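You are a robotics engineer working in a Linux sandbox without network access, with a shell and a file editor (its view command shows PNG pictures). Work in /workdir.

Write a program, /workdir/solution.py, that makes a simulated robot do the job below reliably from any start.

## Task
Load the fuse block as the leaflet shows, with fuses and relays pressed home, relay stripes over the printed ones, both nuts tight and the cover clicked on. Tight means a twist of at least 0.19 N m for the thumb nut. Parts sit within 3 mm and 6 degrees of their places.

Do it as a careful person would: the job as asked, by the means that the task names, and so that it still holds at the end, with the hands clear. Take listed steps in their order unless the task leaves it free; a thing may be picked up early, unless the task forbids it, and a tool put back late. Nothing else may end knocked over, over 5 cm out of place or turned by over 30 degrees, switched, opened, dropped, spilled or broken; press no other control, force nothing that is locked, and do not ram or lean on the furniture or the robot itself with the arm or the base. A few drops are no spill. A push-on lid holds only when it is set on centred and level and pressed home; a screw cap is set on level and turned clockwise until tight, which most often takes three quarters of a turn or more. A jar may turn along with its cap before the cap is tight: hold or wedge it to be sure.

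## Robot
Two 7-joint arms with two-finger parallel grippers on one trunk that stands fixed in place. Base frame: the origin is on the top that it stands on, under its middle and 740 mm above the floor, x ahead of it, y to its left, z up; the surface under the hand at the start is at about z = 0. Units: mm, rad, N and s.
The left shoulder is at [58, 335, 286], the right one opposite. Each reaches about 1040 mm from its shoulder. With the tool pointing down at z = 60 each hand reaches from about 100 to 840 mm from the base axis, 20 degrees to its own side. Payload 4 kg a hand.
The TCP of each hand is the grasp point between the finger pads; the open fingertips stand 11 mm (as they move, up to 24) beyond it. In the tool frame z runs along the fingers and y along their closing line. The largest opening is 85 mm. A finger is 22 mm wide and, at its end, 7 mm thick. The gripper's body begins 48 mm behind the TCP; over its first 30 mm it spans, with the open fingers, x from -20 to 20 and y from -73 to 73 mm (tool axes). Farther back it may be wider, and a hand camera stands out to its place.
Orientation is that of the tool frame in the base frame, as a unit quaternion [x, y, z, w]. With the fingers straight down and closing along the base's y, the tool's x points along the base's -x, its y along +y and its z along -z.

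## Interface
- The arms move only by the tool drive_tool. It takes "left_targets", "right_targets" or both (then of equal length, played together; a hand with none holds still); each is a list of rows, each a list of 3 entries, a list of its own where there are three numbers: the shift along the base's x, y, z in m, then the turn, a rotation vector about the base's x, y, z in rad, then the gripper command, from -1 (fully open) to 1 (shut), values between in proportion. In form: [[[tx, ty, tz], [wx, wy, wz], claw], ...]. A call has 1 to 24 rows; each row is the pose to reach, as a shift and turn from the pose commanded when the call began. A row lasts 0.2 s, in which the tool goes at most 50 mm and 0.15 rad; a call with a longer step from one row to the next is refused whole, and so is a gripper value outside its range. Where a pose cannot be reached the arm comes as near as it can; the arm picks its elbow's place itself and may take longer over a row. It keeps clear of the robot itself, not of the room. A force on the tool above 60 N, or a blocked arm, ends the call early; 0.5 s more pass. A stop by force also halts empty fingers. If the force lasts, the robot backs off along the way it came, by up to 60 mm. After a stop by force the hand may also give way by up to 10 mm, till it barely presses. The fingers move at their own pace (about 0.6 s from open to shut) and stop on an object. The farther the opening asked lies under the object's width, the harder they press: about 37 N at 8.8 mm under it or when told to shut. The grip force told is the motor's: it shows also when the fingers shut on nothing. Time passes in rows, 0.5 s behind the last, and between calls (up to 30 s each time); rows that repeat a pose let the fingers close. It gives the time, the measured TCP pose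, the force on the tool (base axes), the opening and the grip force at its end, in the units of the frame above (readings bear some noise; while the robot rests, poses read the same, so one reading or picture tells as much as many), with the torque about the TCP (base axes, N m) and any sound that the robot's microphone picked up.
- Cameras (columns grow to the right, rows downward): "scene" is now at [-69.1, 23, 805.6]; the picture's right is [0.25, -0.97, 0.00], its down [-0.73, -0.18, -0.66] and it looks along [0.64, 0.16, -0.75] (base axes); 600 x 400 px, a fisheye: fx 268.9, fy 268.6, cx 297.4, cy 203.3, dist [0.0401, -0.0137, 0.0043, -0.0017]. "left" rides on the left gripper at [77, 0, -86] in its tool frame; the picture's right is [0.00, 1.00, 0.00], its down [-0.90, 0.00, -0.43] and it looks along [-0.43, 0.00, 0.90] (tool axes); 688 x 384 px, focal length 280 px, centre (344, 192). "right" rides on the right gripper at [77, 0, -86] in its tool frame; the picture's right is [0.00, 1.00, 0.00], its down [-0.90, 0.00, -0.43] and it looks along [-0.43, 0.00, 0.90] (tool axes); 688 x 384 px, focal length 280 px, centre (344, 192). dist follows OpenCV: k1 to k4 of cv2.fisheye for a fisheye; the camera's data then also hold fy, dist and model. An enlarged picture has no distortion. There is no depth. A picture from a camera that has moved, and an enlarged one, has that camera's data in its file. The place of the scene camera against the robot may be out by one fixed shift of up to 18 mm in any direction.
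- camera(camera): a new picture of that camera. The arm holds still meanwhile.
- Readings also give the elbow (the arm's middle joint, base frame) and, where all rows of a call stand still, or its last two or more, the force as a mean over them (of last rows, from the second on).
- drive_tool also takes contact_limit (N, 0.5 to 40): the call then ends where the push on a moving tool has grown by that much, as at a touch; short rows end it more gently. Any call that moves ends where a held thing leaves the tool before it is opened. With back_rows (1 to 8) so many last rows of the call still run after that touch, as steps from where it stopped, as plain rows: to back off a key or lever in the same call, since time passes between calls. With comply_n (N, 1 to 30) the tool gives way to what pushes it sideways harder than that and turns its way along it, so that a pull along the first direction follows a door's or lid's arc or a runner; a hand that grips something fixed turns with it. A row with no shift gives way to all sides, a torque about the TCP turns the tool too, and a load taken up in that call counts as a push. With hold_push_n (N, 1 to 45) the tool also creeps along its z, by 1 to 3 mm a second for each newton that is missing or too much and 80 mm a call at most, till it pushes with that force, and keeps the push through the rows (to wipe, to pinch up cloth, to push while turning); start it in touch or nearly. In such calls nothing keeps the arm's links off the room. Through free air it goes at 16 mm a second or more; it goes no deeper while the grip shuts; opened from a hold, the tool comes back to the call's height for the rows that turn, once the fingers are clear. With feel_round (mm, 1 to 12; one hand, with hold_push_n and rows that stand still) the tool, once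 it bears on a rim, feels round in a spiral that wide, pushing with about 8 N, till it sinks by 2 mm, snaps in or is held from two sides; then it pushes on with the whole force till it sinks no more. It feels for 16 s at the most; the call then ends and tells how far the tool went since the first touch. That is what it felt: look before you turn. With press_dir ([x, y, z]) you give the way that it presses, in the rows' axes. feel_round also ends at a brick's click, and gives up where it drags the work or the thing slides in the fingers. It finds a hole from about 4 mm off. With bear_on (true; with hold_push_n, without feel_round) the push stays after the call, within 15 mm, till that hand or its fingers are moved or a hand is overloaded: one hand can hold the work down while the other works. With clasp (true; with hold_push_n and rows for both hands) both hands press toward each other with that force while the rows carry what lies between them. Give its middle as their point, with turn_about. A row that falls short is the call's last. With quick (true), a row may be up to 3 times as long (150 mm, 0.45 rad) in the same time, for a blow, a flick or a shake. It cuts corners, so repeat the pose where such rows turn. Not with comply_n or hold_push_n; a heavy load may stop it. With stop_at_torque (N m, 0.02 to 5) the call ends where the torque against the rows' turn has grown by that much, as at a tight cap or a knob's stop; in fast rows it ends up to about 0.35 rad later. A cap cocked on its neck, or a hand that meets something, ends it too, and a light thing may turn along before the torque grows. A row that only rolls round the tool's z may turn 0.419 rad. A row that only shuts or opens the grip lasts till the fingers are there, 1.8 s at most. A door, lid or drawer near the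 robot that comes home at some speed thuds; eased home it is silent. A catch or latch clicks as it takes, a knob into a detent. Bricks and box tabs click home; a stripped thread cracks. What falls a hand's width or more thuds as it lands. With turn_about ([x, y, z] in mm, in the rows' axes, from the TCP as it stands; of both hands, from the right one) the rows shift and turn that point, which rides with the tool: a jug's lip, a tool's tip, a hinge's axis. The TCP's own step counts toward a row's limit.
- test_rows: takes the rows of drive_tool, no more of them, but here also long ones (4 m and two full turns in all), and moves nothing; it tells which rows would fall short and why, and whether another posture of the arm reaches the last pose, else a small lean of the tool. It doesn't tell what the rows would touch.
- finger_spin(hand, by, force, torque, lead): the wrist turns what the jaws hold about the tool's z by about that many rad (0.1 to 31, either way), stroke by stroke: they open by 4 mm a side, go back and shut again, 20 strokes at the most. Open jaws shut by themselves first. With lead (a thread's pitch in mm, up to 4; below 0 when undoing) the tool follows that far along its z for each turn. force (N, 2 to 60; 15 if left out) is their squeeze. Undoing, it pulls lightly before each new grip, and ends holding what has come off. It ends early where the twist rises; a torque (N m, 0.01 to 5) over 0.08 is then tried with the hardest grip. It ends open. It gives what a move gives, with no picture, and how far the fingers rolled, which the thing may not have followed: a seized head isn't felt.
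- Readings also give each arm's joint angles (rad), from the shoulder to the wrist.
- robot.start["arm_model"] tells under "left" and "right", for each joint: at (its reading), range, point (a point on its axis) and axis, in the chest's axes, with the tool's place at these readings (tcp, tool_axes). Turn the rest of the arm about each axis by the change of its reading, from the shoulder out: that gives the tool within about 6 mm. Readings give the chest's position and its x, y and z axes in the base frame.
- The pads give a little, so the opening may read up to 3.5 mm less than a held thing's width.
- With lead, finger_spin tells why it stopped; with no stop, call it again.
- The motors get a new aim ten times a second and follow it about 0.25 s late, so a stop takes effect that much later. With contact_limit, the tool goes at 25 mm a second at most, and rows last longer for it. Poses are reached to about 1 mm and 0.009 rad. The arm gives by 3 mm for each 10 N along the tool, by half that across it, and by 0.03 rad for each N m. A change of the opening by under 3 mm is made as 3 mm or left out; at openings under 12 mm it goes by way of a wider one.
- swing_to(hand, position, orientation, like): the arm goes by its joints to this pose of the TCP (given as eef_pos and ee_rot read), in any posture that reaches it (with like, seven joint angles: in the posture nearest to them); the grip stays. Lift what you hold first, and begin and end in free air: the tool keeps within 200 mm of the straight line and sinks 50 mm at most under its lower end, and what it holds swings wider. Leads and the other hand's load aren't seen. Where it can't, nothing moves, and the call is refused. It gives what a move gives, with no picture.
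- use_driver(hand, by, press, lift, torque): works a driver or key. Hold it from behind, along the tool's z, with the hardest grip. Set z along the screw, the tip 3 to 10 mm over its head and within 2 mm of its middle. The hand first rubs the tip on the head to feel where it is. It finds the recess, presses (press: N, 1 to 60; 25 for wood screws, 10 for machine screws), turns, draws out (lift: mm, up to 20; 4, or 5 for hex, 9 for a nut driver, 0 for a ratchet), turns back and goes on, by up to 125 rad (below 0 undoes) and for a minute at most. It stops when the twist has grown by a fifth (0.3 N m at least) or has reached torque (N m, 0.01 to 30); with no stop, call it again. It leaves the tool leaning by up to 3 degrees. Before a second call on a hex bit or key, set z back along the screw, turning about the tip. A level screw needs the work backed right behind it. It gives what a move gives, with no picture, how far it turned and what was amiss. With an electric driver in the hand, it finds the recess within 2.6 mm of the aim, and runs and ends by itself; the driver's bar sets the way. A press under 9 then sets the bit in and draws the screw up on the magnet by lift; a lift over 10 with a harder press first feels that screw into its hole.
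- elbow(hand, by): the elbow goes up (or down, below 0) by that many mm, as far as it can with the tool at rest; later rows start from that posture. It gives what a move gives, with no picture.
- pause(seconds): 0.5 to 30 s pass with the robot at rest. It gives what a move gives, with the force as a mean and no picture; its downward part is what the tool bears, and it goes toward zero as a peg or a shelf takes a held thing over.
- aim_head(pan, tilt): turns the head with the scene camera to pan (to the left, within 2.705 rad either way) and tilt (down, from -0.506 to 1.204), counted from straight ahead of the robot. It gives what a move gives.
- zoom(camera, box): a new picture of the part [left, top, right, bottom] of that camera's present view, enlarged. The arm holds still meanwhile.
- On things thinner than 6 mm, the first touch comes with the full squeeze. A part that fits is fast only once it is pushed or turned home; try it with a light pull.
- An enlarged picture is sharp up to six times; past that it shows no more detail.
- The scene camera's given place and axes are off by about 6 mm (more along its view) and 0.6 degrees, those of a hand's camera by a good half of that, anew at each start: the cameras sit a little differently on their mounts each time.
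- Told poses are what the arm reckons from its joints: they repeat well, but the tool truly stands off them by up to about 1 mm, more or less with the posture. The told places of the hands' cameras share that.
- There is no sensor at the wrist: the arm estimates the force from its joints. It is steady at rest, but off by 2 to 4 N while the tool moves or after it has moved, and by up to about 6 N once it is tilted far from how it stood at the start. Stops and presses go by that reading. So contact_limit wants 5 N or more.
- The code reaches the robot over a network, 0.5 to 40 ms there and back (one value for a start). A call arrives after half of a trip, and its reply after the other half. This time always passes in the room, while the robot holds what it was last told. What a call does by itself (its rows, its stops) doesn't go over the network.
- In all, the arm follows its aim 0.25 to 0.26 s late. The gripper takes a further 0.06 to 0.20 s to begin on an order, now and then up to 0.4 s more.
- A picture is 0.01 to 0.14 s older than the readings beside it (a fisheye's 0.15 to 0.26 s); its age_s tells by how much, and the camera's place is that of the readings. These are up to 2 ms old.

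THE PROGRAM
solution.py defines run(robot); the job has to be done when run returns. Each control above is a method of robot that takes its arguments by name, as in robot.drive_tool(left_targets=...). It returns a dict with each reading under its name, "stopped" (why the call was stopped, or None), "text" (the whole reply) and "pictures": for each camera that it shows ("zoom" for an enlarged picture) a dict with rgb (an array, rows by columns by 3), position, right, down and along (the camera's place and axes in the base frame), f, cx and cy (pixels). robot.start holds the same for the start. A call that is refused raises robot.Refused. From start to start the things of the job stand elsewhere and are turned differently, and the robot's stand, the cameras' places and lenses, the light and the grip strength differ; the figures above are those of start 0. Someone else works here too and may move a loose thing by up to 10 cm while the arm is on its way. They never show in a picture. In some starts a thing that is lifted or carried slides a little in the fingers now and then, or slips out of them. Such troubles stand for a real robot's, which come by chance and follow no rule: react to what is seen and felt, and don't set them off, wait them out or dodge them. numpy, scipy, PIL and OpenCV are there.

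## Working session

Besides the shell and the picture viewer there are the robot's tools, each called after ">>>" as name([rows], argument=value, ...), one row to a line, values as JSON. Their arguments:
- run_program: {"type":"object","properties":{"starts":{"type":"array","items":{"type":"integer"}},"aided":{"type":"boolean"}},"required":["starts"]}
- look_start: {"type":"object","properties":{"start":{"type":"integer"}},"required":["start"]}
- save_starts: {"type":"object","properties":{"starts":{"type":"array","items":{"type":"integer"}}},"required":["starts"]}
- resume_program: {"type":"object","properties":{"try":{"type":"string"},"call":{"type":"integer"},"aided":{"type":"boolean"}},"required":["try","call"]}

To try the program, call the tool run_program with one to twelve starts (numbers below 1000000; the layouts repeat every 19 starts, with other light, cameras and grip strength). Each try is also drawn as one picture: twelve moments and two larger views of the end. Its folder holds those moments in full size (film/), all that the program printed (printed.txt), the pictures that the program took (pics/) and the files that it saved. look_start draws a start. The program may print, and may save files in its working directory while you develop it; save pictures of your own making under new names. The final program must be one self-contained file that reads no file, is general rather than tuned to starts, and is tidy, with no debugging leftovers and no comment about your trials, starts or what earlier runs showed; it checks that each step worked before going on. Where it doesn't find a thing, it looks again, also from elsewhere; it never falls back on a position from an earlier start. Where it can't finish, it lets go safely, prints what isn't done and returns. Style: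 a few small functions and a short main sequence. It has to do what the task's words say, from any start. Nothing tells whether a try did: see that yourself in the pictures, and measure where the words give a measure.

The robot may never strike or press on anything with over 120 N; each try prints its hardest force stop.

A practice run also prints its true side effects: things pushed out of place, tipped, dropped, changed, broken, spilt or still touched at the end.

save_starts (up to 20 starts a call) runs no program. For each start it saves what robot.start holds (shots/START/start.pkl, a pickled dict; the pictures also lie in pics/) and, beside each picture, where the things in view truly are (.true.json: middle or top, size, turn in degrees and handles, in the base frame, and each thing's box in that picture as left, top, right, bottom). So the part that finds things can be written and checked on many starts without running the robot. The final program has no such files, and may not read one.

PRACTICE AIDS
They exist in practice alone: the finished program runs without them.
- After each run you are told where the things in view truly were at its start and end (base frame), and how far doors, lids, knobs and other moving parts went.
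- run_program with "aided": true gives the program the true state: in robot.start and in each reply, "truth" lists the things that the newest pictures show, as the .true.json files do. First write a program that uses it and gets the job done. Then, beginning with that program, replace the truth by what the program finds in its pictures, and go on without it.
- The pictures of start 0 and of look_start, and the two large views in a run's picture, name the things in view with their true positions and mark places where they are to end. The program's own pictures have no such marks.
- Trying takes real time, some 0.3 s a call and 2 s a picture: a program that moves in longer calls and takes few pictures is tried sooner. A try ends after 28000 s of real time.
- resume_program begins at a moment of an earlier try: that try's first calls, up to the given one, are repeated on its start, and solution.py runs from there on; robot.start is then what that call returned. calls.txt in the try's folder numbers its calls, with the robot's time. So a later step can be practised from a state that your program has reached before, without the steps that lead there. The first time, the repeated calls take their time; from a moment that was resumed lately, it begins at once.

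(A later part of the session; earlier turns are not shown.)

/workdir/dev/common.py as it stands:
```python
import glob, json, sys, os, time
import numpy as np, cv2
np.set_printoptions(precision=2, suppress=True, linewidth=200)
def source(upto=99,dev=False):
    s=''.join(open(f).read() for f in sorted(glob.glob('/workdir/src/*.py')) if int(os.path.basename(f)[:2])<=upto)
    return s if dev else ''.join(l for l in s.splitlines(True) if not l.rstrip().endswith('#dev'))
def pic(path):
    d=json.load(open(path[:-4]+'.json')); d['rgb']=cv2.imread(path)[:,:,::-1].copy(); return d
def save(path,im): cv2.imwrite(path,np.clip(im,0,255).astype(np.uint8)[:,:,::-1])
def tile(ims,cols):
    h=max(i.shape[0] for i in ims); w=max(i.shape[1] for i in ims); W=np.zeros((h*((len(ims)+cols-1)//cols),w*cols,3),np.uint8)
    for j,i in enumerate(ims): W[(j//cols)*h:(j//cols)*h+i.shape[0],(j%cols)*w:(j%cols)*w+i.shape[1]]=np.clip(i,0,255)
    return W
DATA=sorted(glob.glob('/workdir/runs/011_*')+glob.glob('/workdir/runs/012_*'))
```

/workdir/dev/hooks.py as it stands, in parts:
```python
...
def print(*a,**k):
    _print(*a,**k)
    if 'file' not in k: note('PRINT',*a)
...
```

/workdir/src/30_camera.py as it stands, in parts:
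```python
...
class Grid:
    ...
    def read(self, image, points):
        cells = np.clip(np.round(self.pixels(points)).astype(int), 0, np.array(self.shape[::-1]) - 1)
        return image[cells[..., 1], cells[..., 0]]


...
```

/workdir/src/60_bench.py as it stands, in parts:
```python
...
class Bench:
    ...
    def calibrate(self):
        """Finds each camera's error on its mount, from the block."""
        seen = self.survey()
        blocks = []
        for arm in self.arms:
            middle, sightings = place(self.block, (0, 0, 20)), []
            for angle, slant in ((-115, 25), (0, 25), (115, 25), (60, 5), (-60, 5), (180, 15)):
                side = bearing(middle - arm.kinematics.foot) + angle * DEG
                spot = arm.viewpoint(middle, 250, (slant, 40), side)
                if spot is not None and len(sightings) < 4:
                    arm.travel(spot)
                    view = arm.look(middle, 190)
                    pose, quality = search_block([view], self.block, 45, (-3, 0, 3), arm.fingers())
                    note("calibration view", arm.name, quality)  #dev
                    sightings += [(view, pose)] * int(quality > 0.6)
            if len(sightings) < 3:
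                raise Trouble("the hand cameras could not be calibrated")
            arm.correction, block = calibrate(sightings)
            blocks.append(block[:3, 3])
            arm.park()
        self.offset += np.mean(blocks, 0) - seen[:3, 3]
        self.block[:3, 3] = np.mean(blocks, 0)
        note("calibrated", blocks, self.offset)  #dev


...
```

```bash
cd /workdir; cat > dev/log.py <<'E'
#!/usr/bin/env python3
# log.py run from_call to_call [all]
import sys,glob,re
r=sorted(glob.glob('/workdir/runs/%s*'%sys.argv[1]))[0]; a,b=int(sys.argv[2]),int(sys.argv[3]); prev=None
L=open(r+'/log.txt').read().splitlines()
for i,l in enumerate(L):
    m=re.match(r'\[(\d+)\|',l)
    if not m or not a<=int(m.group(1))<=b: continue
    if len(sys.argv)<5:
        if ' sink ' in l and i+1<len(L) and (' sink ' in L[i+1] or 'heard' in L[i+1]): continue
        if any(k in l for k in ('survey','spots','calibration v')): continue
    print(re.sub(r'\|\d+\]',']',re.sub(r' +',' ',l))[:150])
E
chmod +x dev/log.py; dev/log.py 024 266 1500
```

```text
[269] examine d036 q 0.9 at [386.7 440. 4.6] up [1. 0. 0.] 488.72 0.8601996
[269] PLAN blue fuse 4 left w 30.0 m 6 z [-0. -0. -1.] landing None
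[272] pick d037 q 0.75 at [386.6 439.9 4.8] up [1. 0. 0.]
[282] in hand d038 q 0.82 at [470.2 421. 135.5] up [1. 0. 0.] [-2.5 -0.5 -0.8 -0.4 -0.3 0.3]
[290] PRINT blue fuse 4 it found no way there; nothing moved
[307] examine d040 q 0.9 at [471.4 423.3 4.6] up [1. 0. 0.] 468.01 0.84868604
[307] PLAN blue fuse 4 left w 30.0 m 6 z [ 0. 0. -1.] landing None
[310] pick d041 q 0.71 at [470.8 423.1 4.7] up [1. 0. 0.]
[320] in hand d042 q 0.8 at [380.5 420.9 134.8] up [1. 0. 0.] [-3.1 -0.5 -0.9 -0.2 -0. 0.5]
[330] block d043 q 0.98 [1.1 0.7 0.6 0. 0.2 0.6]
[330] in hand d044 q 0.74 at [360.5 11.8 78.5] up [0. 0. 1.] [ 2.5 0.1 -3.3 -0.5 0. 0.2]
[370] sink -14.0 [0.46 0.03 5.27] [ 4.1 0.8 32.3] [ 0.18 0.19 -0.01]
[370] pressed False 5.27
[374] block d045 q 0.97 [-1.2 3.9 -0.6 0.1 0.3 -1.3]
[374] in hand d046 q 0.79 at [357.3 12.8 87.7] up [0. 0. 1.] [-0.4 0.3 4.3 0.1 1. 0.1]
[406] sink -12.0 [-0.46 -0.77 -5.58] [-0.7 -6.3 51.7] [0.52 0.25 0.11]
[406] pressed False -5.58
[410] block d047 q 0.97 [ 0.3 0.2 -0.2 0. 0.4 0. ]
[410] seated d048 q 0.21 at [355.5 14.3 33.3] up [0. 0. 1.] [-0. 0. -0.1 0. -0. -0. ]
[410] PRINT blue fuse 4 the part is not in its seat
[423] examine d050 q 0.83 at [132.1 284.2 4.6] up [1. 0. 0.] 231.8 0.36178502
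[423] PRINT blue fuse 4 no such part is within reach
[435] examine d052 q 0.97 at [227.8 -33.4 4.7] up [1. 0. 0.] 459.84 0.80574805
[435] PLAN yellow fuse 5 right w 30.0 m 6 z [-0. 0. -1.] landing None
[442] pick d053 q 0.77 at [227.6 -31.3 4.9] up [1. 0. 0.]
[455] in hand d054 q 0.72 at [ 197.3 -224.8 136.4] up [0. 0. 1.] [-1. 0.2 -2.1 -0.5 9.9 0.6]
[465] block d055 q 0.9 [-0.4 0.4 -0.1 0.2 0.2 0.3]
[465] in hand d056 q 0.69 at [356.1 32.5 77.9] up [0. 0. 1.] [ 1. -0.5 -3.5 -0. -6.7 0.2]
[491] sink -14.0 [ 0.16 0.04 -1.18] [-2.7 1.5 26.2] [-0.56 -0.08 -0.14]
[491] pressed False -1.18
[495] block d057 q 0.91 [0.5 1.1 0. 0.2 0. 0.2]
[495] seated d058 q 0.79 at [354.9 33. 36.9] up [0. 0. 1.] [ 0. -0. 3.8 0. 0. -0. ]
[495] PRINT yellow fuse 5 the part is not in its seat
[506] examine d060 q 0.28 at [ 432.3 -346.3 23.7] up [0. 0. 1.] 31.93 0.12173485
[509] examine d061 q 0.19 at [ 330.4 -396.8 4.6] up [1. 0. 0.] 163.65 0.28154632
[512] examine d062 q 0.38 at [ 237.1 -396.7 23.7] up [0. 0. 1.] 87.04 0.33170602
[518] examine d063 q 0.41 at [ 334.9 -404.5 23.7] up [0. 0. 1.] 102.88 0.38117325
[521] examine d064 q 0.34 at [ 334.1 -353.9 23.8] up [0. 0. 1.] 82.14 0.30053106
[524] examine d065 q 0.38 at [ 244.6 -404.7 23.7] up [0. 0. 1.] 106.57 0.40228707
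[553] examine d066 q 0.09 at [181.1 55.6 15. ] up [0. 1. 0.] -82.57 -0.36581814
[569] examine d067 q 0.15 at [ 332.4 -353.6 4.6] up [1. 0. 0.] 114.89 0.2032509
[575] examine d068 q 0.3 at [ 429.6 -354.6 23.7] up [0. 0. 1.] 109.09 0.39827776
[578] examine d069 q 0.0 at [ 232.5 -395.6 23.8] up [0. 0. 1.] -51.11 -0.1863109
[581] examine d070 q 0.26 at [ 342.2 -351.8 23.7] up [0. 0. 1.] 102.63 0.36302307
[587] examine d071 q 0.34 at [ 245.6 -404.4 23.7] up [0. 0. 1.] 30.47 0.09808001
[590] examine d072 q 0.34 at [ 431.4 -349.9 15. ] up [0. 1. 0.] 81.71 0.37344107
[595] PRINT yellow fuse 5 no such part is within reach
[604] examine d074 q 0.31 at [ 432.2 -346.4 23.7] up [0. 0. 1.] 30.98 0.11766741
[607] examine d075 q 0.2 at [ 331.4 -397.4 4.6] up [1. 0. 0.] 136.76 0.2348635
[613] examine d076 q 0.41 at [ 334.3 -404.2 23.7] up [0. 0. 1.] 101.39 0.36275318
[616] examine d077 q 0.3 at [ 336.7 -354.6 23.7] up [0. 0. 1.] 88.97 0.33173892
[619] examine d078 q 0.38 at [ 245.3 -405. 23.7] up [0. 0. 1.] 106.8 0.40392798
[649] examine d079 q 0.09 at [181.1 55.6 15. ] up [0. 1. 0.] -78.6 -0.34901577
[665] examine d080 q 0.1 at [ 332.7 -354.9 4.6] up [1. 0. 0.] 139.12 0.24826942
[668] examine d081 q 0.33 at [ 242.5 -398.2 15. ] up [0. 1. 0.] 82.24 0.38393515
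[674] examine d082 q 0.21 at [ 344.5 -402.8 4.6] up [1. 0. 0.] 131.01 0.22477688
[677] examine d083 q 0.24 at [ 429.2 -355. 23.7] up [0. 0. 1.] 104.31 0.38238484
[680] examine d084 q 0.2 at [ 239. -397.4 23.8] up [0. 0. 1.] 26.2 0.08763509
[683] examine d085 q 0.35 at [ 340.1 -353.7 23.7] up [0. 0. 1.] 83.04 0.30485827
[689] examine d086 q 0.02 at [ 246.5 -408.5 23.8] up [0. 0. 1.] -36.62 -0.11685864
[692] examine d087 q 0.31 at [ 430.7 -347.1 15. ] up [0. 1. 0.] 69.7 0.29398263
[697] PRINT yellow fuse 5 no such part is within reach
[707] examine d089 q 0.94 at [401.9 62.1 4.6] up [1. 0. 0.] 430.01 0.7657637
[707] PLAN orange fuse 6 left w 30.0 m 6 z [-0. -0. -1.] landing None
[710] pick d090 q 0.8 at [401.2 62.5 4.6] up [1. 0. 0.]
[720] in hand d091 q 0.78 at [ 350.3 -239.7 136.8] up [1. 0. 0.] [-2. -0.3 1.1 -0.6 0.1 0.5]
[733] block d092 q 0.95 [0.7 0.2 0.6 0.1 0.3 0.6]
[733] in hand d093 q 0.73 at [354.9 54. 81.2] up [0. 0. 1.] [ 0.2 -0.2 0.1 0.7 -1.5 -0.1]
[755] call right drive_tool heard: snap
[755] sink -10.0 [-0.35 0.98 0.06] [ 0.6 0.9 18.8] [0.04 0.07 0.01]
[755] pressed True 0.06
[759] block d094 q 0.9 [-2.7 1.2 -0.3 0.1 0.2 0.2]
[759] seated d095 q 0.83 at [353.8 52.1 33.3] up [0. 0. 1.] [ 0. -0.1 -0.1 0. -0. -0. ]
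[768] examine d097 q 0.94 at [182.4 420.4 4.6] up [1. 0. 0.] 500.25 0.8719636
[768] PLAN green fuse 7 left w 35.0 m 6 z [-0.31 -0.39 -0.87] landing (array([298., 452., 5.]), array([1., 0., 0.]))
[772] pick d098 q 0.88 at [181.5 419.8 4.4] up [1. 0. 0.]
[775] PRINT green fuse 7 the fingers missed the part
[785] examine d100 q 0.97 at [188.2 413.1 4.6] up [1. 0. 0.] 493.33 0.8692341
[785] PLAN green fuse 7 left w 35.0 m 6 z [-0.32 -0.39 -0.87] landing (array([298., 452., 5.]), array([1., 0., 0.]))
[789] pick d101 q 0.7 at [187.2 412.3 4.4] up [1. 0. 0.]
[792] PRINT green fuse 7 the fingers missed the part
[802] examine d103 q 0.95 at [193.4 406.1 4.6] up [1. 0. 0.] 492.01 0.8618957
[802] PLAN green fuse 7 left w 35.0 m 6 z [-0.33 -0.38 -0.87] landing (array([298., 452., 5.]), array([1., 0., 0.]))
[806] pick d104 q 0.72 at [192.5 405.7 4.2] up [1. 0. 0.]
[809] PRINT green fuse 7 the fingers missed the part
[820] examine d106 q 0.97 at [ 70.9 106.4 4.6] up [1. 0. 0.] 249.18 0.43901008
[820] PLAN red fuse 8 right w 30.0 m 6 z [ 0. -0. -1.] landing None
[824] pick d107 q 0.76 at [ 70.7 106.9 4.8] up [1. 0. 0.]
[837] in hand d108 q 0.78 at [ 196.6 -193.3 138.3] up [1. 0. 0.] [ 0.8 0.3 0.2 0.1 -1.1 0.3]
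[848] block d109 q 0.88 [-0.6 -0.5 0.5 0.4 0. 0.2]
[848] in hand d110 q 0.86 at [354.9 89.9 78.5] up [0. 0. 1.] [-0.9 -1. -3.1 0.1 0. 0.3]
[854] sink 7.0 [ 0.25 -0.12 10.32] [ 0.3 -0.4 8.3] [-0.21 0.07 0.13]
[857] block d111 q 0.9 [-0.2 0.2 -0.6 0.3 -0. 0. ]
[857] in hand d112 q 0.84 at [354.4 89.4 82.6] up [0. 0. 1.] [-0.3 0.2 0. 0.2 0.7 0.2]
[863] sink 7.0 [ 0.46 -0.17 11.26] [-0.6 0.7 10.4] [-0.17 0.22 0.13]
[866] block d113 q 0.87 [-0.4 -0.4 0.9 0.3 0.1 0. ]
[866] in hand d114 q 0.93 at [354.7 89.7 82.5] up [0. 0. 1.] [ 0. -0.2 0.3 0.1 -0.1 0. ]
[894] call left drive_tool heard: snap
[894] sink -6.0 [-0.09 -0.47 -1.59] [ 1.7 -1.3 9.5] [-0.06 0.02 0.16]
[894] pressed True -1.59
[898] block d115 q 0.9 [ 0.3 2.3 -1. 0.6 0.1 0. ]
[898] seated d116 q 0.78 at [352.8 89.7 33.9] up [0. 0. 1.] [ 0. -0. 1.7 0. 0. -0. ]
[909] examine d118 q 0.82 at [132.2 284.1 4.6] up [1. 0. 0.] 287.97 0.4553226
[909] PRINT blue fuse 9 no such part is within reach
[922] examine d120 q 0.85 at [132.2 284.2 4.6] up [1. 0. 0.] 278.96 0.43750864
[922] PRINT blue fuse 9 no such part is within reach
[935] examine d122 q 0.81 at [132.1 284.3 4.6] up [1. 0. 0.] 276.92 0.43380815
[935] PRINT blue fuse 9 no such part is within reach
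[946] examine d124 q 0.7 at [ 483. -158.8 14. ] up [1. 0. 0.] 568.84 0.830186
[946] PLAN relay 1 right w 28.0 m 6 z [ 0. 0. -1.] landing None
[949] pick d125 q 0.61 at [ 484.1 -159. 13.9] up [1. 0. 0.]
[960] in hand d126 q 0.83 at [ 531.4 -286.5 137.3] up [1. 0. 0.] [ 3. 1.3 -5.3 -0.8 -1.7 0.7]
[970] block d127 q 0.84 [ 0.1 0.5 0.5 0.2 -0.3 0.3]
[970] in hand d128 q 0.91 at [290.6 -49.7 82.3] up [0. 0. 1.] [-3. -0.1 -0.3 -0. 1.5 0.1]
[985] sink -8.0 [ 0.27 -0.09 7.52] [-4.5 6.9 32.4] [-0.01 -0.1 0.23]
[985] pressed False 7.52
[989] block d129 q 0.86 [ 0.2 0.1 -1. -0. 0.1 0.2]
[989] in hand d130 q 0.9 at [290.7 -47.2 83.4] up [0. 0. 1.] [ 0.5 -0.2 -0.3 0.1 -0.4 0.3]
[1016] sink -10.0 [ 0.44 -0.68 7.87] [-1.1 2.4 34.8] [-0.23 -0.11 -0.04]
[1016] pressed False 7.87
[1020] block d131 q 0.81 [-0.3 -0. 0.3 0.2 -0.3 0.2]
[1020] in hand d132 q 0.89 at [289.6 -45.5 82.8] up [0. 0. 1.] [-0. 0.4 0. -0. -0.1 -0. ]
[1043] sink -8.0 [ 0.24 -0.38 8.17] [-1.7 3.6 33.6] [-0.06 -0.06 -0.32]
[1043] pressed False 8.17
[1047] block d133 q 0.83 [ 0.4 0.5 -0.3 0.1 -0. -0. ]
[1047] in hand d134 q 0.92 at [291.2 -46. 81.8] up [0. 0. 1.] [-0. -0.2 0.1 -0. -0.1 0.2]
[1068] sink -8.0 [ 0.35 -0.23 8.4 ] [-1. 6.9 32.7] [ 0.06 -0.09 -0.04]
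[1068] pressed False 8.4
[1072] block d135 q 0.82 [-0.2 -0.4 0.6 0.1 -0.4 -0.2]
[1072] in hand d136 q 0.9 at [290.1 -47.9 81.7] up [0. 0. 1.] [-0.1 0. -0.1 0.1 0. -0.2]
[1109] sink -10.0 [ 0.28 -0.36 8.38] [-1.2 -1.1 34.3] [-0.07 0.06 -0.07]
[1109] pressed False 8.38
[1113] block d137 q 0.85 [ 0.5 0. 0.3 0.2 -0.2 0.2]
[1113] in hand d138 q 0.87 at [288.6 -43.9 83.1] up [0. 0. 1.] [ 0.1 -0.2 0.6 -0.1 0.6 0.1]
[1136] sink -8.0 [ 0.03 -0.31 8.66] [-3.5 3.7 33. ] [-0.2 -0.05 -0.13]
[1136] pressed False 8.66
[1139] PRINT relay 1 the part does not go in
[1157] examine d140 q 0.67 at [202.7 92.6 14. ] up [1. 0. 0.] 571.18 0.81825715
[1157] PLAN relay 1 left w 28.0 m 6 z [ 0. 0. -1.] landing None
[1164] pick d141 q 0.48 at [201.8 91.2 13.9] up [1. 0. 0.]
[1174] in hand d142 q 0.84 at [ 175.2 -207.1 140.3] up [0. 0. 1.] [ 1.2 -0.7 0.1 -0.3 0.4 0.5]
[1185] call right swing_to stopped (right hand): the held thing left the tool; the commanded pose is now the measured one
[1185] PRINT relay 1 stopped (right hand): the held thing left the tool; the commanded pose is now the measured one
[1194] examine d144 q 0.79 at [ 272.1 -234.2 13. ] up [-0. -0. -1.] 473.3 0.8007088
[1194] PLAN relay 1 right w 28.0 m 3 z [-0.64 0.28 -0.71] landing (array([ 509., -179., 14.]), array([0., 1., 0.]))
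[1198] pick d145 q 0.65 at [ 271.9 -232.1 12. ] up [-0. -0. -1.]
[1200] call right drive_tool stopped in row 6 (right hand): CONTACT
[1200] PRINT relay 1 the fingers came down on something
[1210] examine d147 q 0.75 at [ 272.3 -234. 13. ] up [-0. -0. -1.] 479.96 0.8046268
[1210] PLAN relay 2 right w 28.0 m 6 z [-0.64 0.28 -0.71] landing (array([ 200., -217., 14.]), array([0., 1., 0.]))
[1213] pick d148 q 0.64 at [ 272.6 -234. 12.8] up [-0. -0. -1.]
[1222] call right drive_tool stopped in row 10 (right hand): CONTACT
[1234] examine d150 q 0.66 at [ 200.2 -230.1 14. ] up [0. 1. 0.] 489.9 0.7558379
[1234] PLAN relay 2 left w 28.0 m 6 z [ 0. 0. -1.] landing None
[1237] pick d151 q 0.55 at [ 199.7 -231.6 14. ] up [0. 1. 0.]
[1247] in hand d152 q 0.83 at [ 528.1 -206.9 135.4] up [0. 1. 0.] [-2.3 -0.9 -5.1 0.2 -0.3 0.5]
[1260] block d153 q 0.87 [1.6 0.7 0.7 0.4 0.2 0.5]
[1260] in hand d154 q 0.88 at [291.5 -5.4 82.9] up [0. 0. 1.] [-0.6 -0.5 -0.3 -0.5 0.4 0.2]
[1276] sink -8.0 [-0.22 0.46 7.71] [-7.2 -5.9 37.1] [ 0.12 -0.08 0.18]
[1276] pressed False 7.71
[1280] block d155 q 0.89 [ 0. 0.1 -1.6 0.4 0.3 0. ]
[1280] in hand d156 q 0.83 at [291.8 -3.9 83.4] up [0. 0. 1.] [ 0.3 -0.1 -0.4 -0.1 0.5 0.3]
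[1308] sink -8.0 [0.22 0.37 8.38] [-1.4 -4.1 36. ] [ 0.44 -0.14 0.14]
[1308] pressed False 8.38
[1312] block d157 q 0.89 [ 0.3 -0.1 0.1 0.4 0.2 -0. ]
[1312] in hand d158 q 0.83 at [289.6 -5.2 84. ] up [0. 0. 1.] [-0.6 -0. 0.4 -0. 1.2 0.1]
[1350] sink -10.0 [0.23 0.61 7.88] [ 2.4 0.6 36.5] [-0.01 -0.26 0.1 ]
[1350] pressed False 7.88
[1354] block d159 q 0.91 [ 0.1 0. -0.6 0.4 0.1 0. ]
[1354] in hand d160 q 0.84 at [289.2 -5.2 83.5] up [0. 0. 1.] [-0.2 -0.1 0.5 0. 1.8 0.1]
[1383] sink -10.0 [0.32 0.86 8.34] [-2.6 -1.6 38.6] [ 0.35 0.22 -0.02]
[1383] pressed False 8.34
[1387] block d161 q 0.86 [-1. 0.6 0.3 0.4 0.2 0. ]
[1387] in hand d162 q 0.85 at [290.4 -6.7 83.7] up [0. 0. 1.] [-0.2 -0. 0.7 -0.2 -0.3 -0.2]
[1412] sink -8.0 [0.22 0.57 8.14] [-2.2 -2.5 33.1] [0.04 0.06 0.07]
[1412] pressed False 8.14
[1416] block d163 q 0.89 [ 0.1 -0.6 -0.9 0.4 0.1 0. ]
[1416] in hand d164 q 0.87 at [288.9 -6.9 84.2] up [0. 0. 1.] [-0.3 0. 0.4 0.1 0.3 -0. ]
[1434] sink -8.0 [0.3 0.54 8.86] [-3.7 -5.9 40. ] [ 0.26 -0.18 -0.14]
[1434] pressed False 8.86
[1437] PRINT relay 2 the part does not go in
[1454] examine d166 q 0.73 at [ 283.1 -298.5 14. ] up [1. 0. 0.] 506.89 0.730285
[1454] PLAN relay 2 left w 28.0 m 6 z [ 0. -0. -1.] landing None
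[1460] pick d167 q 0.59 at [ 283.5 -298.9 13.8] up [1. 0. 0.]
[1462] call left drive_tool stopped in row 9 (left hand): CONTACT
[1462] PRINT relay 2 the fingers came down on something
[1473] examine d169 q 0.72 at [ 282.8 -298.7 13.9] up [1. 0. 0.] 513.16 0.7416656
[1473] PLAN relay 3 left w 28.0 m 6 z [ 0. -0. -1.] landing None
[1479] pick d170 q 0.6 at [ 283.4 -299.8 13.7] up [1. 0. 0.]
[1481] call left drive_tool stopped in row 9 (left hand): CONTACT
[1481] PRINT relay 3 the fingers came down on something
[1492] examine d172 q 0.73 at [ 283.1 -298.5 13.9] up [1. 0. 0.] 498.41 0.70707107
[1492] PLAN relay 3 left w 28.0 m 6 z [-0. -0. -1.] landing (array([ 350., -273., 14.]), array([1., 0., 0.]))
[1498] pick d173 q 0.53 at [ 283.3 -299. 13.9] up [1. 0. 0.]
[1500] call left drive_tool stopped in row 9 (left hand): CONTACT
[1500] PRINT relay 3 the fingers came down on something
```

```bash
cd /workdir; ls; wc -l src/*; ls dev; ls runs | tail -5; cat dev/mk.sh
```

```text
dev
pics
runs
shots
solution.py
src
start0
   97 src/10_geometry.py
   70 src/20_shapes.py
   48 src/25_job.py
   97 src/30_camera.py
   89 src/40_fit.py
  107 src/42_search.py
  296 src/50_arm.py
  202 src/60_bench.py
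  150 src/70_plan.py
  201 src/80_do.py
   58 src/90_main.py
 1415 total
base.py
blk.pkl
blk.py
cal.py
collect.py
common.py
cov.pkl
draw.py
e1.py
e2.py
e3.py
e4.py
e5.py
ed.py
fit.py
hooks.py
last.sh
log.py
m.sh
mk.sh
mont.py
t1.py
t10.py
t11.py
t2.py
t3.py
t4.py
t5.py
t6.py
t7.py
t8.py
t9.py
x1.py
x2.py
x3.py
x4.py
x5.py
x6.py
x7.py
xb.py
y1.py
y2.py
020_start0
021_start0
022_start0
023_start4
024_start0
#!/bin/bash
# mk.sh final | mk.sh - | mk.sh extra1.py,extra2.py
cd /workdir; python3 - "$@" <<'P'
import sys; sys.path.insert(0,'dev')
from common import source
a=sys.argv[1]
if a=='final': s=source()
else: s=source(dev=True)+open('dev/hooks.py').read()+''.join(open('dev/'+f).read() for f in a.split(',') if f!='-')
open('solution.py','w').write(s.rstrip()+'\n'); compile(s,'solution.py','exec'); print(len(s.splitlines()),'lines')
P
```

```bash
cd /workdir; cat src/10_* src/20_* src/25_* src/30_*
```

```text
"""Load the fuse block as its leaflet shows.

The head camera finds the parts; the hand cameras, calibrated on the block, measure them by
fitting their outlines. Fuses and relays lie on their sides, so one hand picks each up and
passes it to the other, which plugs it in from above. Lengths are in mm; poses are 4 x 4.
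"""
from collections import namedtuple
from contextlib import suppress
from itertools import islice, product

import cv2
import numpy as np
from scipy.optimize import least_squares
from scipy.spatial import ConvexHull
from scipy.spatial.distance import cdist
from scipy.spatial.transform import Rotation

DEG = np.pi / 180
X, Y, Z = np.eye(3)


class Trouble(Exception):
    """A step did not work out."""


# ---------------------------------------------------------------- poses

def shift(x=0.0, y=0.0, z=0.0):
    pose = np.eye(4)
    pose[:3, 3] = x, y, z
    return pose


def turn(vector):
    pose = np.eye(4)
    pose[:3, :3] = cv2.Rodrigues(np.asarray(vector, float))[0]
    return pose


def frame(origin, z, x):
    """The pose at origin with this z axis and an x axis as near to x as can be."""
    z = unit(z)
    x = unit(x - z * np.dot(x, z))
    pose = shift(*origin)
    pose[:3, :3] = np.column_stack([x, np.cross(z, x), z])
    return pose


def spin(degrees):
    return turn(Z * degrees * DEG)


def inverse(pose):
    return np.linalg.inv(pose)


def place(pose, points):
    return np.asarray(points, float) @ pose[:3, :3].T + pose[:3, 3]


def unit(v):
    v = np.asarray(v, float)
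    return v / np.maximum(np.linalg.norm(v, axis=-1, keepdims=True), 1e-9)


def length(v):
    return np.linalg.norm(v, axis=-1)


def heading(angle):
    return np.array([np.cos(angle), np.sin(angle), 0.0])


def bearing(vector):
    return np.arctan2(vector[1], vector[0])


def rotation_between(a, b):
    return Rotation.from_matrix(b[:3, :3] @ a[:3, :3].T).as_rotvec()


def gap(a, b):
    """Distance and angle between two poses."""
    return length(b[:3, 3] - a[:3, 3]), length(rotation_between(a, b))


def nudged(pose, move, rotation=(0, 0, 0)):
    """The pose shifted, and turned about its own origin, in base axes."""
    result = turn(rotation) @ pose
    result[:3, 3] = pose[:3, 3] + move
    return result


def blend(a, b, share):
    return nudged(a, share * (b[:3, 3] - a[:3, 3]), share * rotation_between(a, b))


# ---------------------------------------------------------------- shapes

class Solid:
    """A convex piece of one colour."""

    def __init__(self, colour, corners):
        self.colour, self.corners = colour, np.array(corners, float)
        self.planes = np.unique(ConvexHull(self.corners).equations.round(4), axis=0)
        self.flat = np.ptp(self.corners[:, 2]) < 0.1

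    def shows(self, pose, eye):
        """A flat mark is seen only from above."""
        return not self.flat or place(inverse(pose), eye)[2] > self.corners[0, 2] + 20

    def hides(self, eye, points, margin):
        """Which of the points lie behind it, when it is grown by the margin."""
        rate = (points - eye) @ self.planes[:, :3].T
        share = (margin - self.planes[:, 3] - self.planes[:, :3] @ eye) / np.where(rate == 0, 1e-9, rate)
        enters, leaves = np.where(rate < 0, share, 0).max(1), np.where(rate >= 0, share, 1).min(1)
        return enters < np.minimum(leaves, 1)


def stack(colour, levels, x=0.0, y=0.0):
    """A solid through rectangles, each given as length, width and z."""
    return Solid(colour, [(x + i * a / 2, y + j * b / 2, z)
                          for a, b, z in levels for i, j in product((-1, 1), repeat=2)])


def box(colour, a, b, low, high, x=0.0, y=0.0):
    return stack(colour, [(a, b, low), (a, b, high)], x, y)


def mark(colour, a, b, z, x=0.0, y=0.0):
    return box(colour, a, b, z, z + 0.01, x, y)


def disc(colour, diameter, low, high, x=0.0, y=0.0):
    return Solid(colour, [heading(angle * DEG) * diameter / 2 + (x, y, z)
                          for angle in range(0, 360, 15) for z in (low, high)])


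BALL = Solid(None, unit([corner for corner in product((-1, 0, 1), repeat=3) if any(corner)]))
BLADES = [(7, 1.6, 0, 8), (1.6, 7, 8.4, 0), (1.6, 7, -8.4, 0), (1.6, 7, 0, -7.5)]
SLOTS = [(-92 + 20 * i, -31) for i in range(9)]
SOCKETS = [(-90, 30), (-48, 30), (-6, 30)]
STUDS = [(42, 30), (92, 30)]

BLOCK = ([box("grey", 224, 112, 0, 20), box(None, 181.7, 36, 20, 27, -12, -31),
          mark("dark", 9.6, 16.5, 20, 98, -31)]
         + [mark("dark", 9.7, 29.8, 27, *at) for at in SLOTS]
         + [mark(colour, a, b, 20, x + dx, y + dy) for x, y in SOCKETS
            for colour, (a, b, dx, dy) in [("light", (34.2, 34.2, 0, 0)), ("dark", (31.3, 31.3, 0, 0)),
                                           ("light", (28.9, 3.35, 0, 12.8))]
            + [("dark", blade) for blade in BLADES]]
         + [disc("brass", 18, 20, 28, *at) for at in STUDS])


def fuse_solids(colour):
    return ([stack(colour, [(7.6, 27.4, 0), (8.8, 28.6, 1.5), (9.2, 30, 19.5), (9.2, 30, 22)])]
            + [box("metal", 1.6, 8, -13, 0, 0, y) for y in (-8, 8)])


RELAY_SOLIDS = ([box("black", 28, 28, 0, 26), mark("white", 25, 4, 26, 0, 10.5)]
                + [box("brass", a - 0.5, b - 0.5, -12, 0, x, y) for a, b, x, y in BLADES])
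LINK_SOLIDS = [box("purple", 18, 18, 2, 15), box("metal", 68, 18, 0, 2)]
NUT_SOLIDS = [disc("brass", 26, 0, 14), disc("dark", 6.3, 14, 14.01)]
PULLER_SOLIDS = [box("white", 12, 18, 13, 38), box("white", 8.8, 15.6, 0, 13)]
COVER_SOLIDS = [box("clear", 187, 41, 0, 30)] + [mark("dark", 120, 1.6, 30.4, 0, y) for y in (-14, 14)]


# ---------------------------------------------------------------- the job

class Kind:
    """A sort of part.

    rests are its axes that may point up while it lies loose, turns the angles at which it fits
    its seat, and tips the level on it down to which the fingers reach when they seat it. Once it
    is within mouth of its seat it has found its way in.
    """

    def __init__(self, solids, rests, turns, tips, mouth, clicks):
        self.solids, self.rests, self.turns = solids, rests, turns
        self.tips, self.mouth, self.clicks = tips, mouth, clicks
        self.corners = np.vstack([solid.corners for solid in solids])
        self.middle = solids[0].corners.mean(0)
        self.size = np.ptp(self.corners, axis=0).max()

    def screens(self, pose):
        """Its solids that hide what lies behind them, each with the pose."""
        return [(solid, pose) for solid in self.solids if not solid.flat and solid.colour != "clear"]


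class Step:
    """A part with its seat on the block."""

    def __init__(self, name, kind, seat):
        self.name, self.kind, self.seat = name, kind, seat


FUSE_ORDER = ["yellow", "red", "green", "blue", "yellow", "orange", "green", "red", "blue"]
FUSE = {colour: Kind(fuse_solids(colour), (X, Y, Z, -Z), (0, 180), 11, 10, True) for colour in FUSE_ORDER}
RELAY = Kind(RELAY_SOLIDS, (X, Y, Z, -X, -Y, -Z), (0,), 14, 10, True)
LINK = Kind(LINK_SOLIDS, (Z, Y, -Z), (0, 180), 4, 8, False)
NUT = Kind(NUT_SOLIDS, (Z, X), (0, 90, 180, 270), 4, 4, False)
PULLER = Kind(PULLER_SOLIDS, (Z, X, Y, -Z), (0, 180), 24, 6, False)
COVER = Kind(COVER_SOLIDS, (Z,), (0, 180), 12, 5, True)

STAGES = [
    [Step(f"{colour} fuse {i + 1}", FUSE[colour], shift(*SLOTS[i], 22.5))
     for i, colour in enumerate(FUSE_ORDER)],
    [Step(f"relay {i + 1}", RELAY, shift(*at, 20)) for i, at in enumerate(SOCKETS)],
    [Step("main link", LINK, shift(*np.mean(STUDS, 0), 28))],
    [Step(f"nut {i + 1}", NUT, shift(*at, 36)) for i, at in enumerate(STUDS)],
    [Step("fuse puller", PULLER, shift(98, -31, 7))],
    [Step("cover", COVER, shift(-12, -31, 20))],
]


# ---------------------------------------------------------------- pictures

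TABLE = np.array([103, 125, 104], np.float32)
HUES = {"red": (3, 9, 0.3), "orange": (25, 7, 0.56), "brass": (42, 10, 0.42), "yellow": (51, 7, 0.4),
        "green": (130, 20, 0.33), "blue": (217, 18, 0.25), "purple": (273, 20, 0.22),
        "table": (122, 38, 0.075), "metal": (42, 22, 0.1)}          # hue, its spread, least saturation


def ramp(value, zero, one):
    return np.clip((value - zero) / (one - zero), 0, 1)


def likeness(colour, rgb):
    """How well balanced pixels match a named colour, from 0 to 1."""
    hue, saturation, value = np.moveaxis(cv2.cvtColor(rgb, cv2.COLOR_RGB2HSV), -1, 0)
    if colour in HUES:
        middle, spread, least = HUES[colour]
        match = np.exp(-(((hue - middle + 180) % 360 - 180) / spread) ** 4)
        match *= ramp(saturation, 0.7 * least, 1.3 * least)
        if colour in ("table", "metal"):
            match *= ramp(saturation, 0.42, 0.32)
        return np.maximum(match, likeness("white", rgb)) if colour == "metal" else match
    if colour in ("light", "dark"):
        return np.log(value + 10) * (1.5 if colour == "light" else -1.5)
    if colour in ("clear", "bare"):
        green = 2 - (rgb[..., 0] + rgb[..., 2]) / (rgb[..., 1] + 1)
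        veiled = ramp(green, 0.32, 0.26) * ramp(value, 70, 100)
        return likeness("table", rgb) * (veiled if colour == "clear" else 1 - veiled) * ramp(value, 40, 60)
    plain = ramp(saturation, 0.28, 0.18) * (1 - likeness("table", rgb))
    if colour == "black":
        return np.maximum(plain * ramp(value, 135, 75), ramp(value, 90, 65) * ramp(saturation, 0.45, 0.3))
    return plain * (ramp(value, 110, 190) if colour == "white" else ramp(value, 30, 60))


def white_balance(rgb):
    """Gains that bring the green bench top, the commonest colour, to a set tint."""
    pixels = cv2.blur(rgb, (3, 3)).reshape(-1, 3)[::5] + 1.0
    tints, tint = np.log(pixels[:, ::2] / pixels[:, 1:2]), np.array([-0.18, -0.19])
    for reach in (0.16, 0.1, 0.06, 0.06):
        near = length(tints - tint) < reach
        tint = np.median(tints[near], 0)
    return TABLE / np.median(pixels[near], 0)


class View:
    """One pinhole picture with its camera's pose."""

    def __init__(self, picture, gains=np.ones(3), correction=np.eye(4)):
        self.told = frame(picture["position"], picture["along"], np.array(picture["right"]))
        self.pose = self.told @ correction
        self.f, self.centre = picture["f"], np.array([picture["cx"], picture["cy"]]) - 0.5
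        self.rgb = cv2.GaussianBlur((picture["rgb"] * gains).astype(np.float32), (0, 0), 0.8)
        self.size = np.array(self.rgb.shape[1::-1])

    @property
    def eye(self):
        return self.pose[:3, 3]

    def local(self, points):
        return (np.asarray(points, float) - self.eye) @ self.pose[:3, :3]

    def project(self, points):
        q = self.local(points)
        return q[..., :2] / np.maximum(q[..., 2:], 1.0) * self.f + self.centre

    def inside(self, pixels, margin=0):
        return ((pixels >= margin) & (pixels <= self.size - 1 - margin)).all(-1)


class Grid:
    """A map of the table: rows run along y, columns along x."""

    def __init__(self, low, high, cell):
        self.low, self.cell = np.array(low[:2], float), cell
        self.shape = tuple(np.round((np.array(high[:2]) - self.low) / cell).astype(int)[::-1])

    def points(self, z):
        rows, columns = np.indices(self.shape)
        return np.dstack([self.low[0] + columns * self.cell, self.low[1] + rows * self.cell,
                          np.full(self.shape, float(z))])

    def point(self, pixel, z=0.0):
        return np.append(self.low + np.asarray(pixel) * self.cell, z)

    def pixels(self, points):
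        return (np.asarray(points)[..., :2] - self.low) / self.cell

    def read(self, image, points):
        cells = np.clip(np.round(self.pixels(points)).astype(int), 0, np.array(self.shape[::-1]) - 1)
        return image[cells[..., 1], cells[..., 0]]


def sample(image, pixels):
    return cv2.remap(image, pixels.astype(np.float32), None, cv2.INTER_LINEAR,
                     borderMode=cv2.BORDER_REPLICATE)
```

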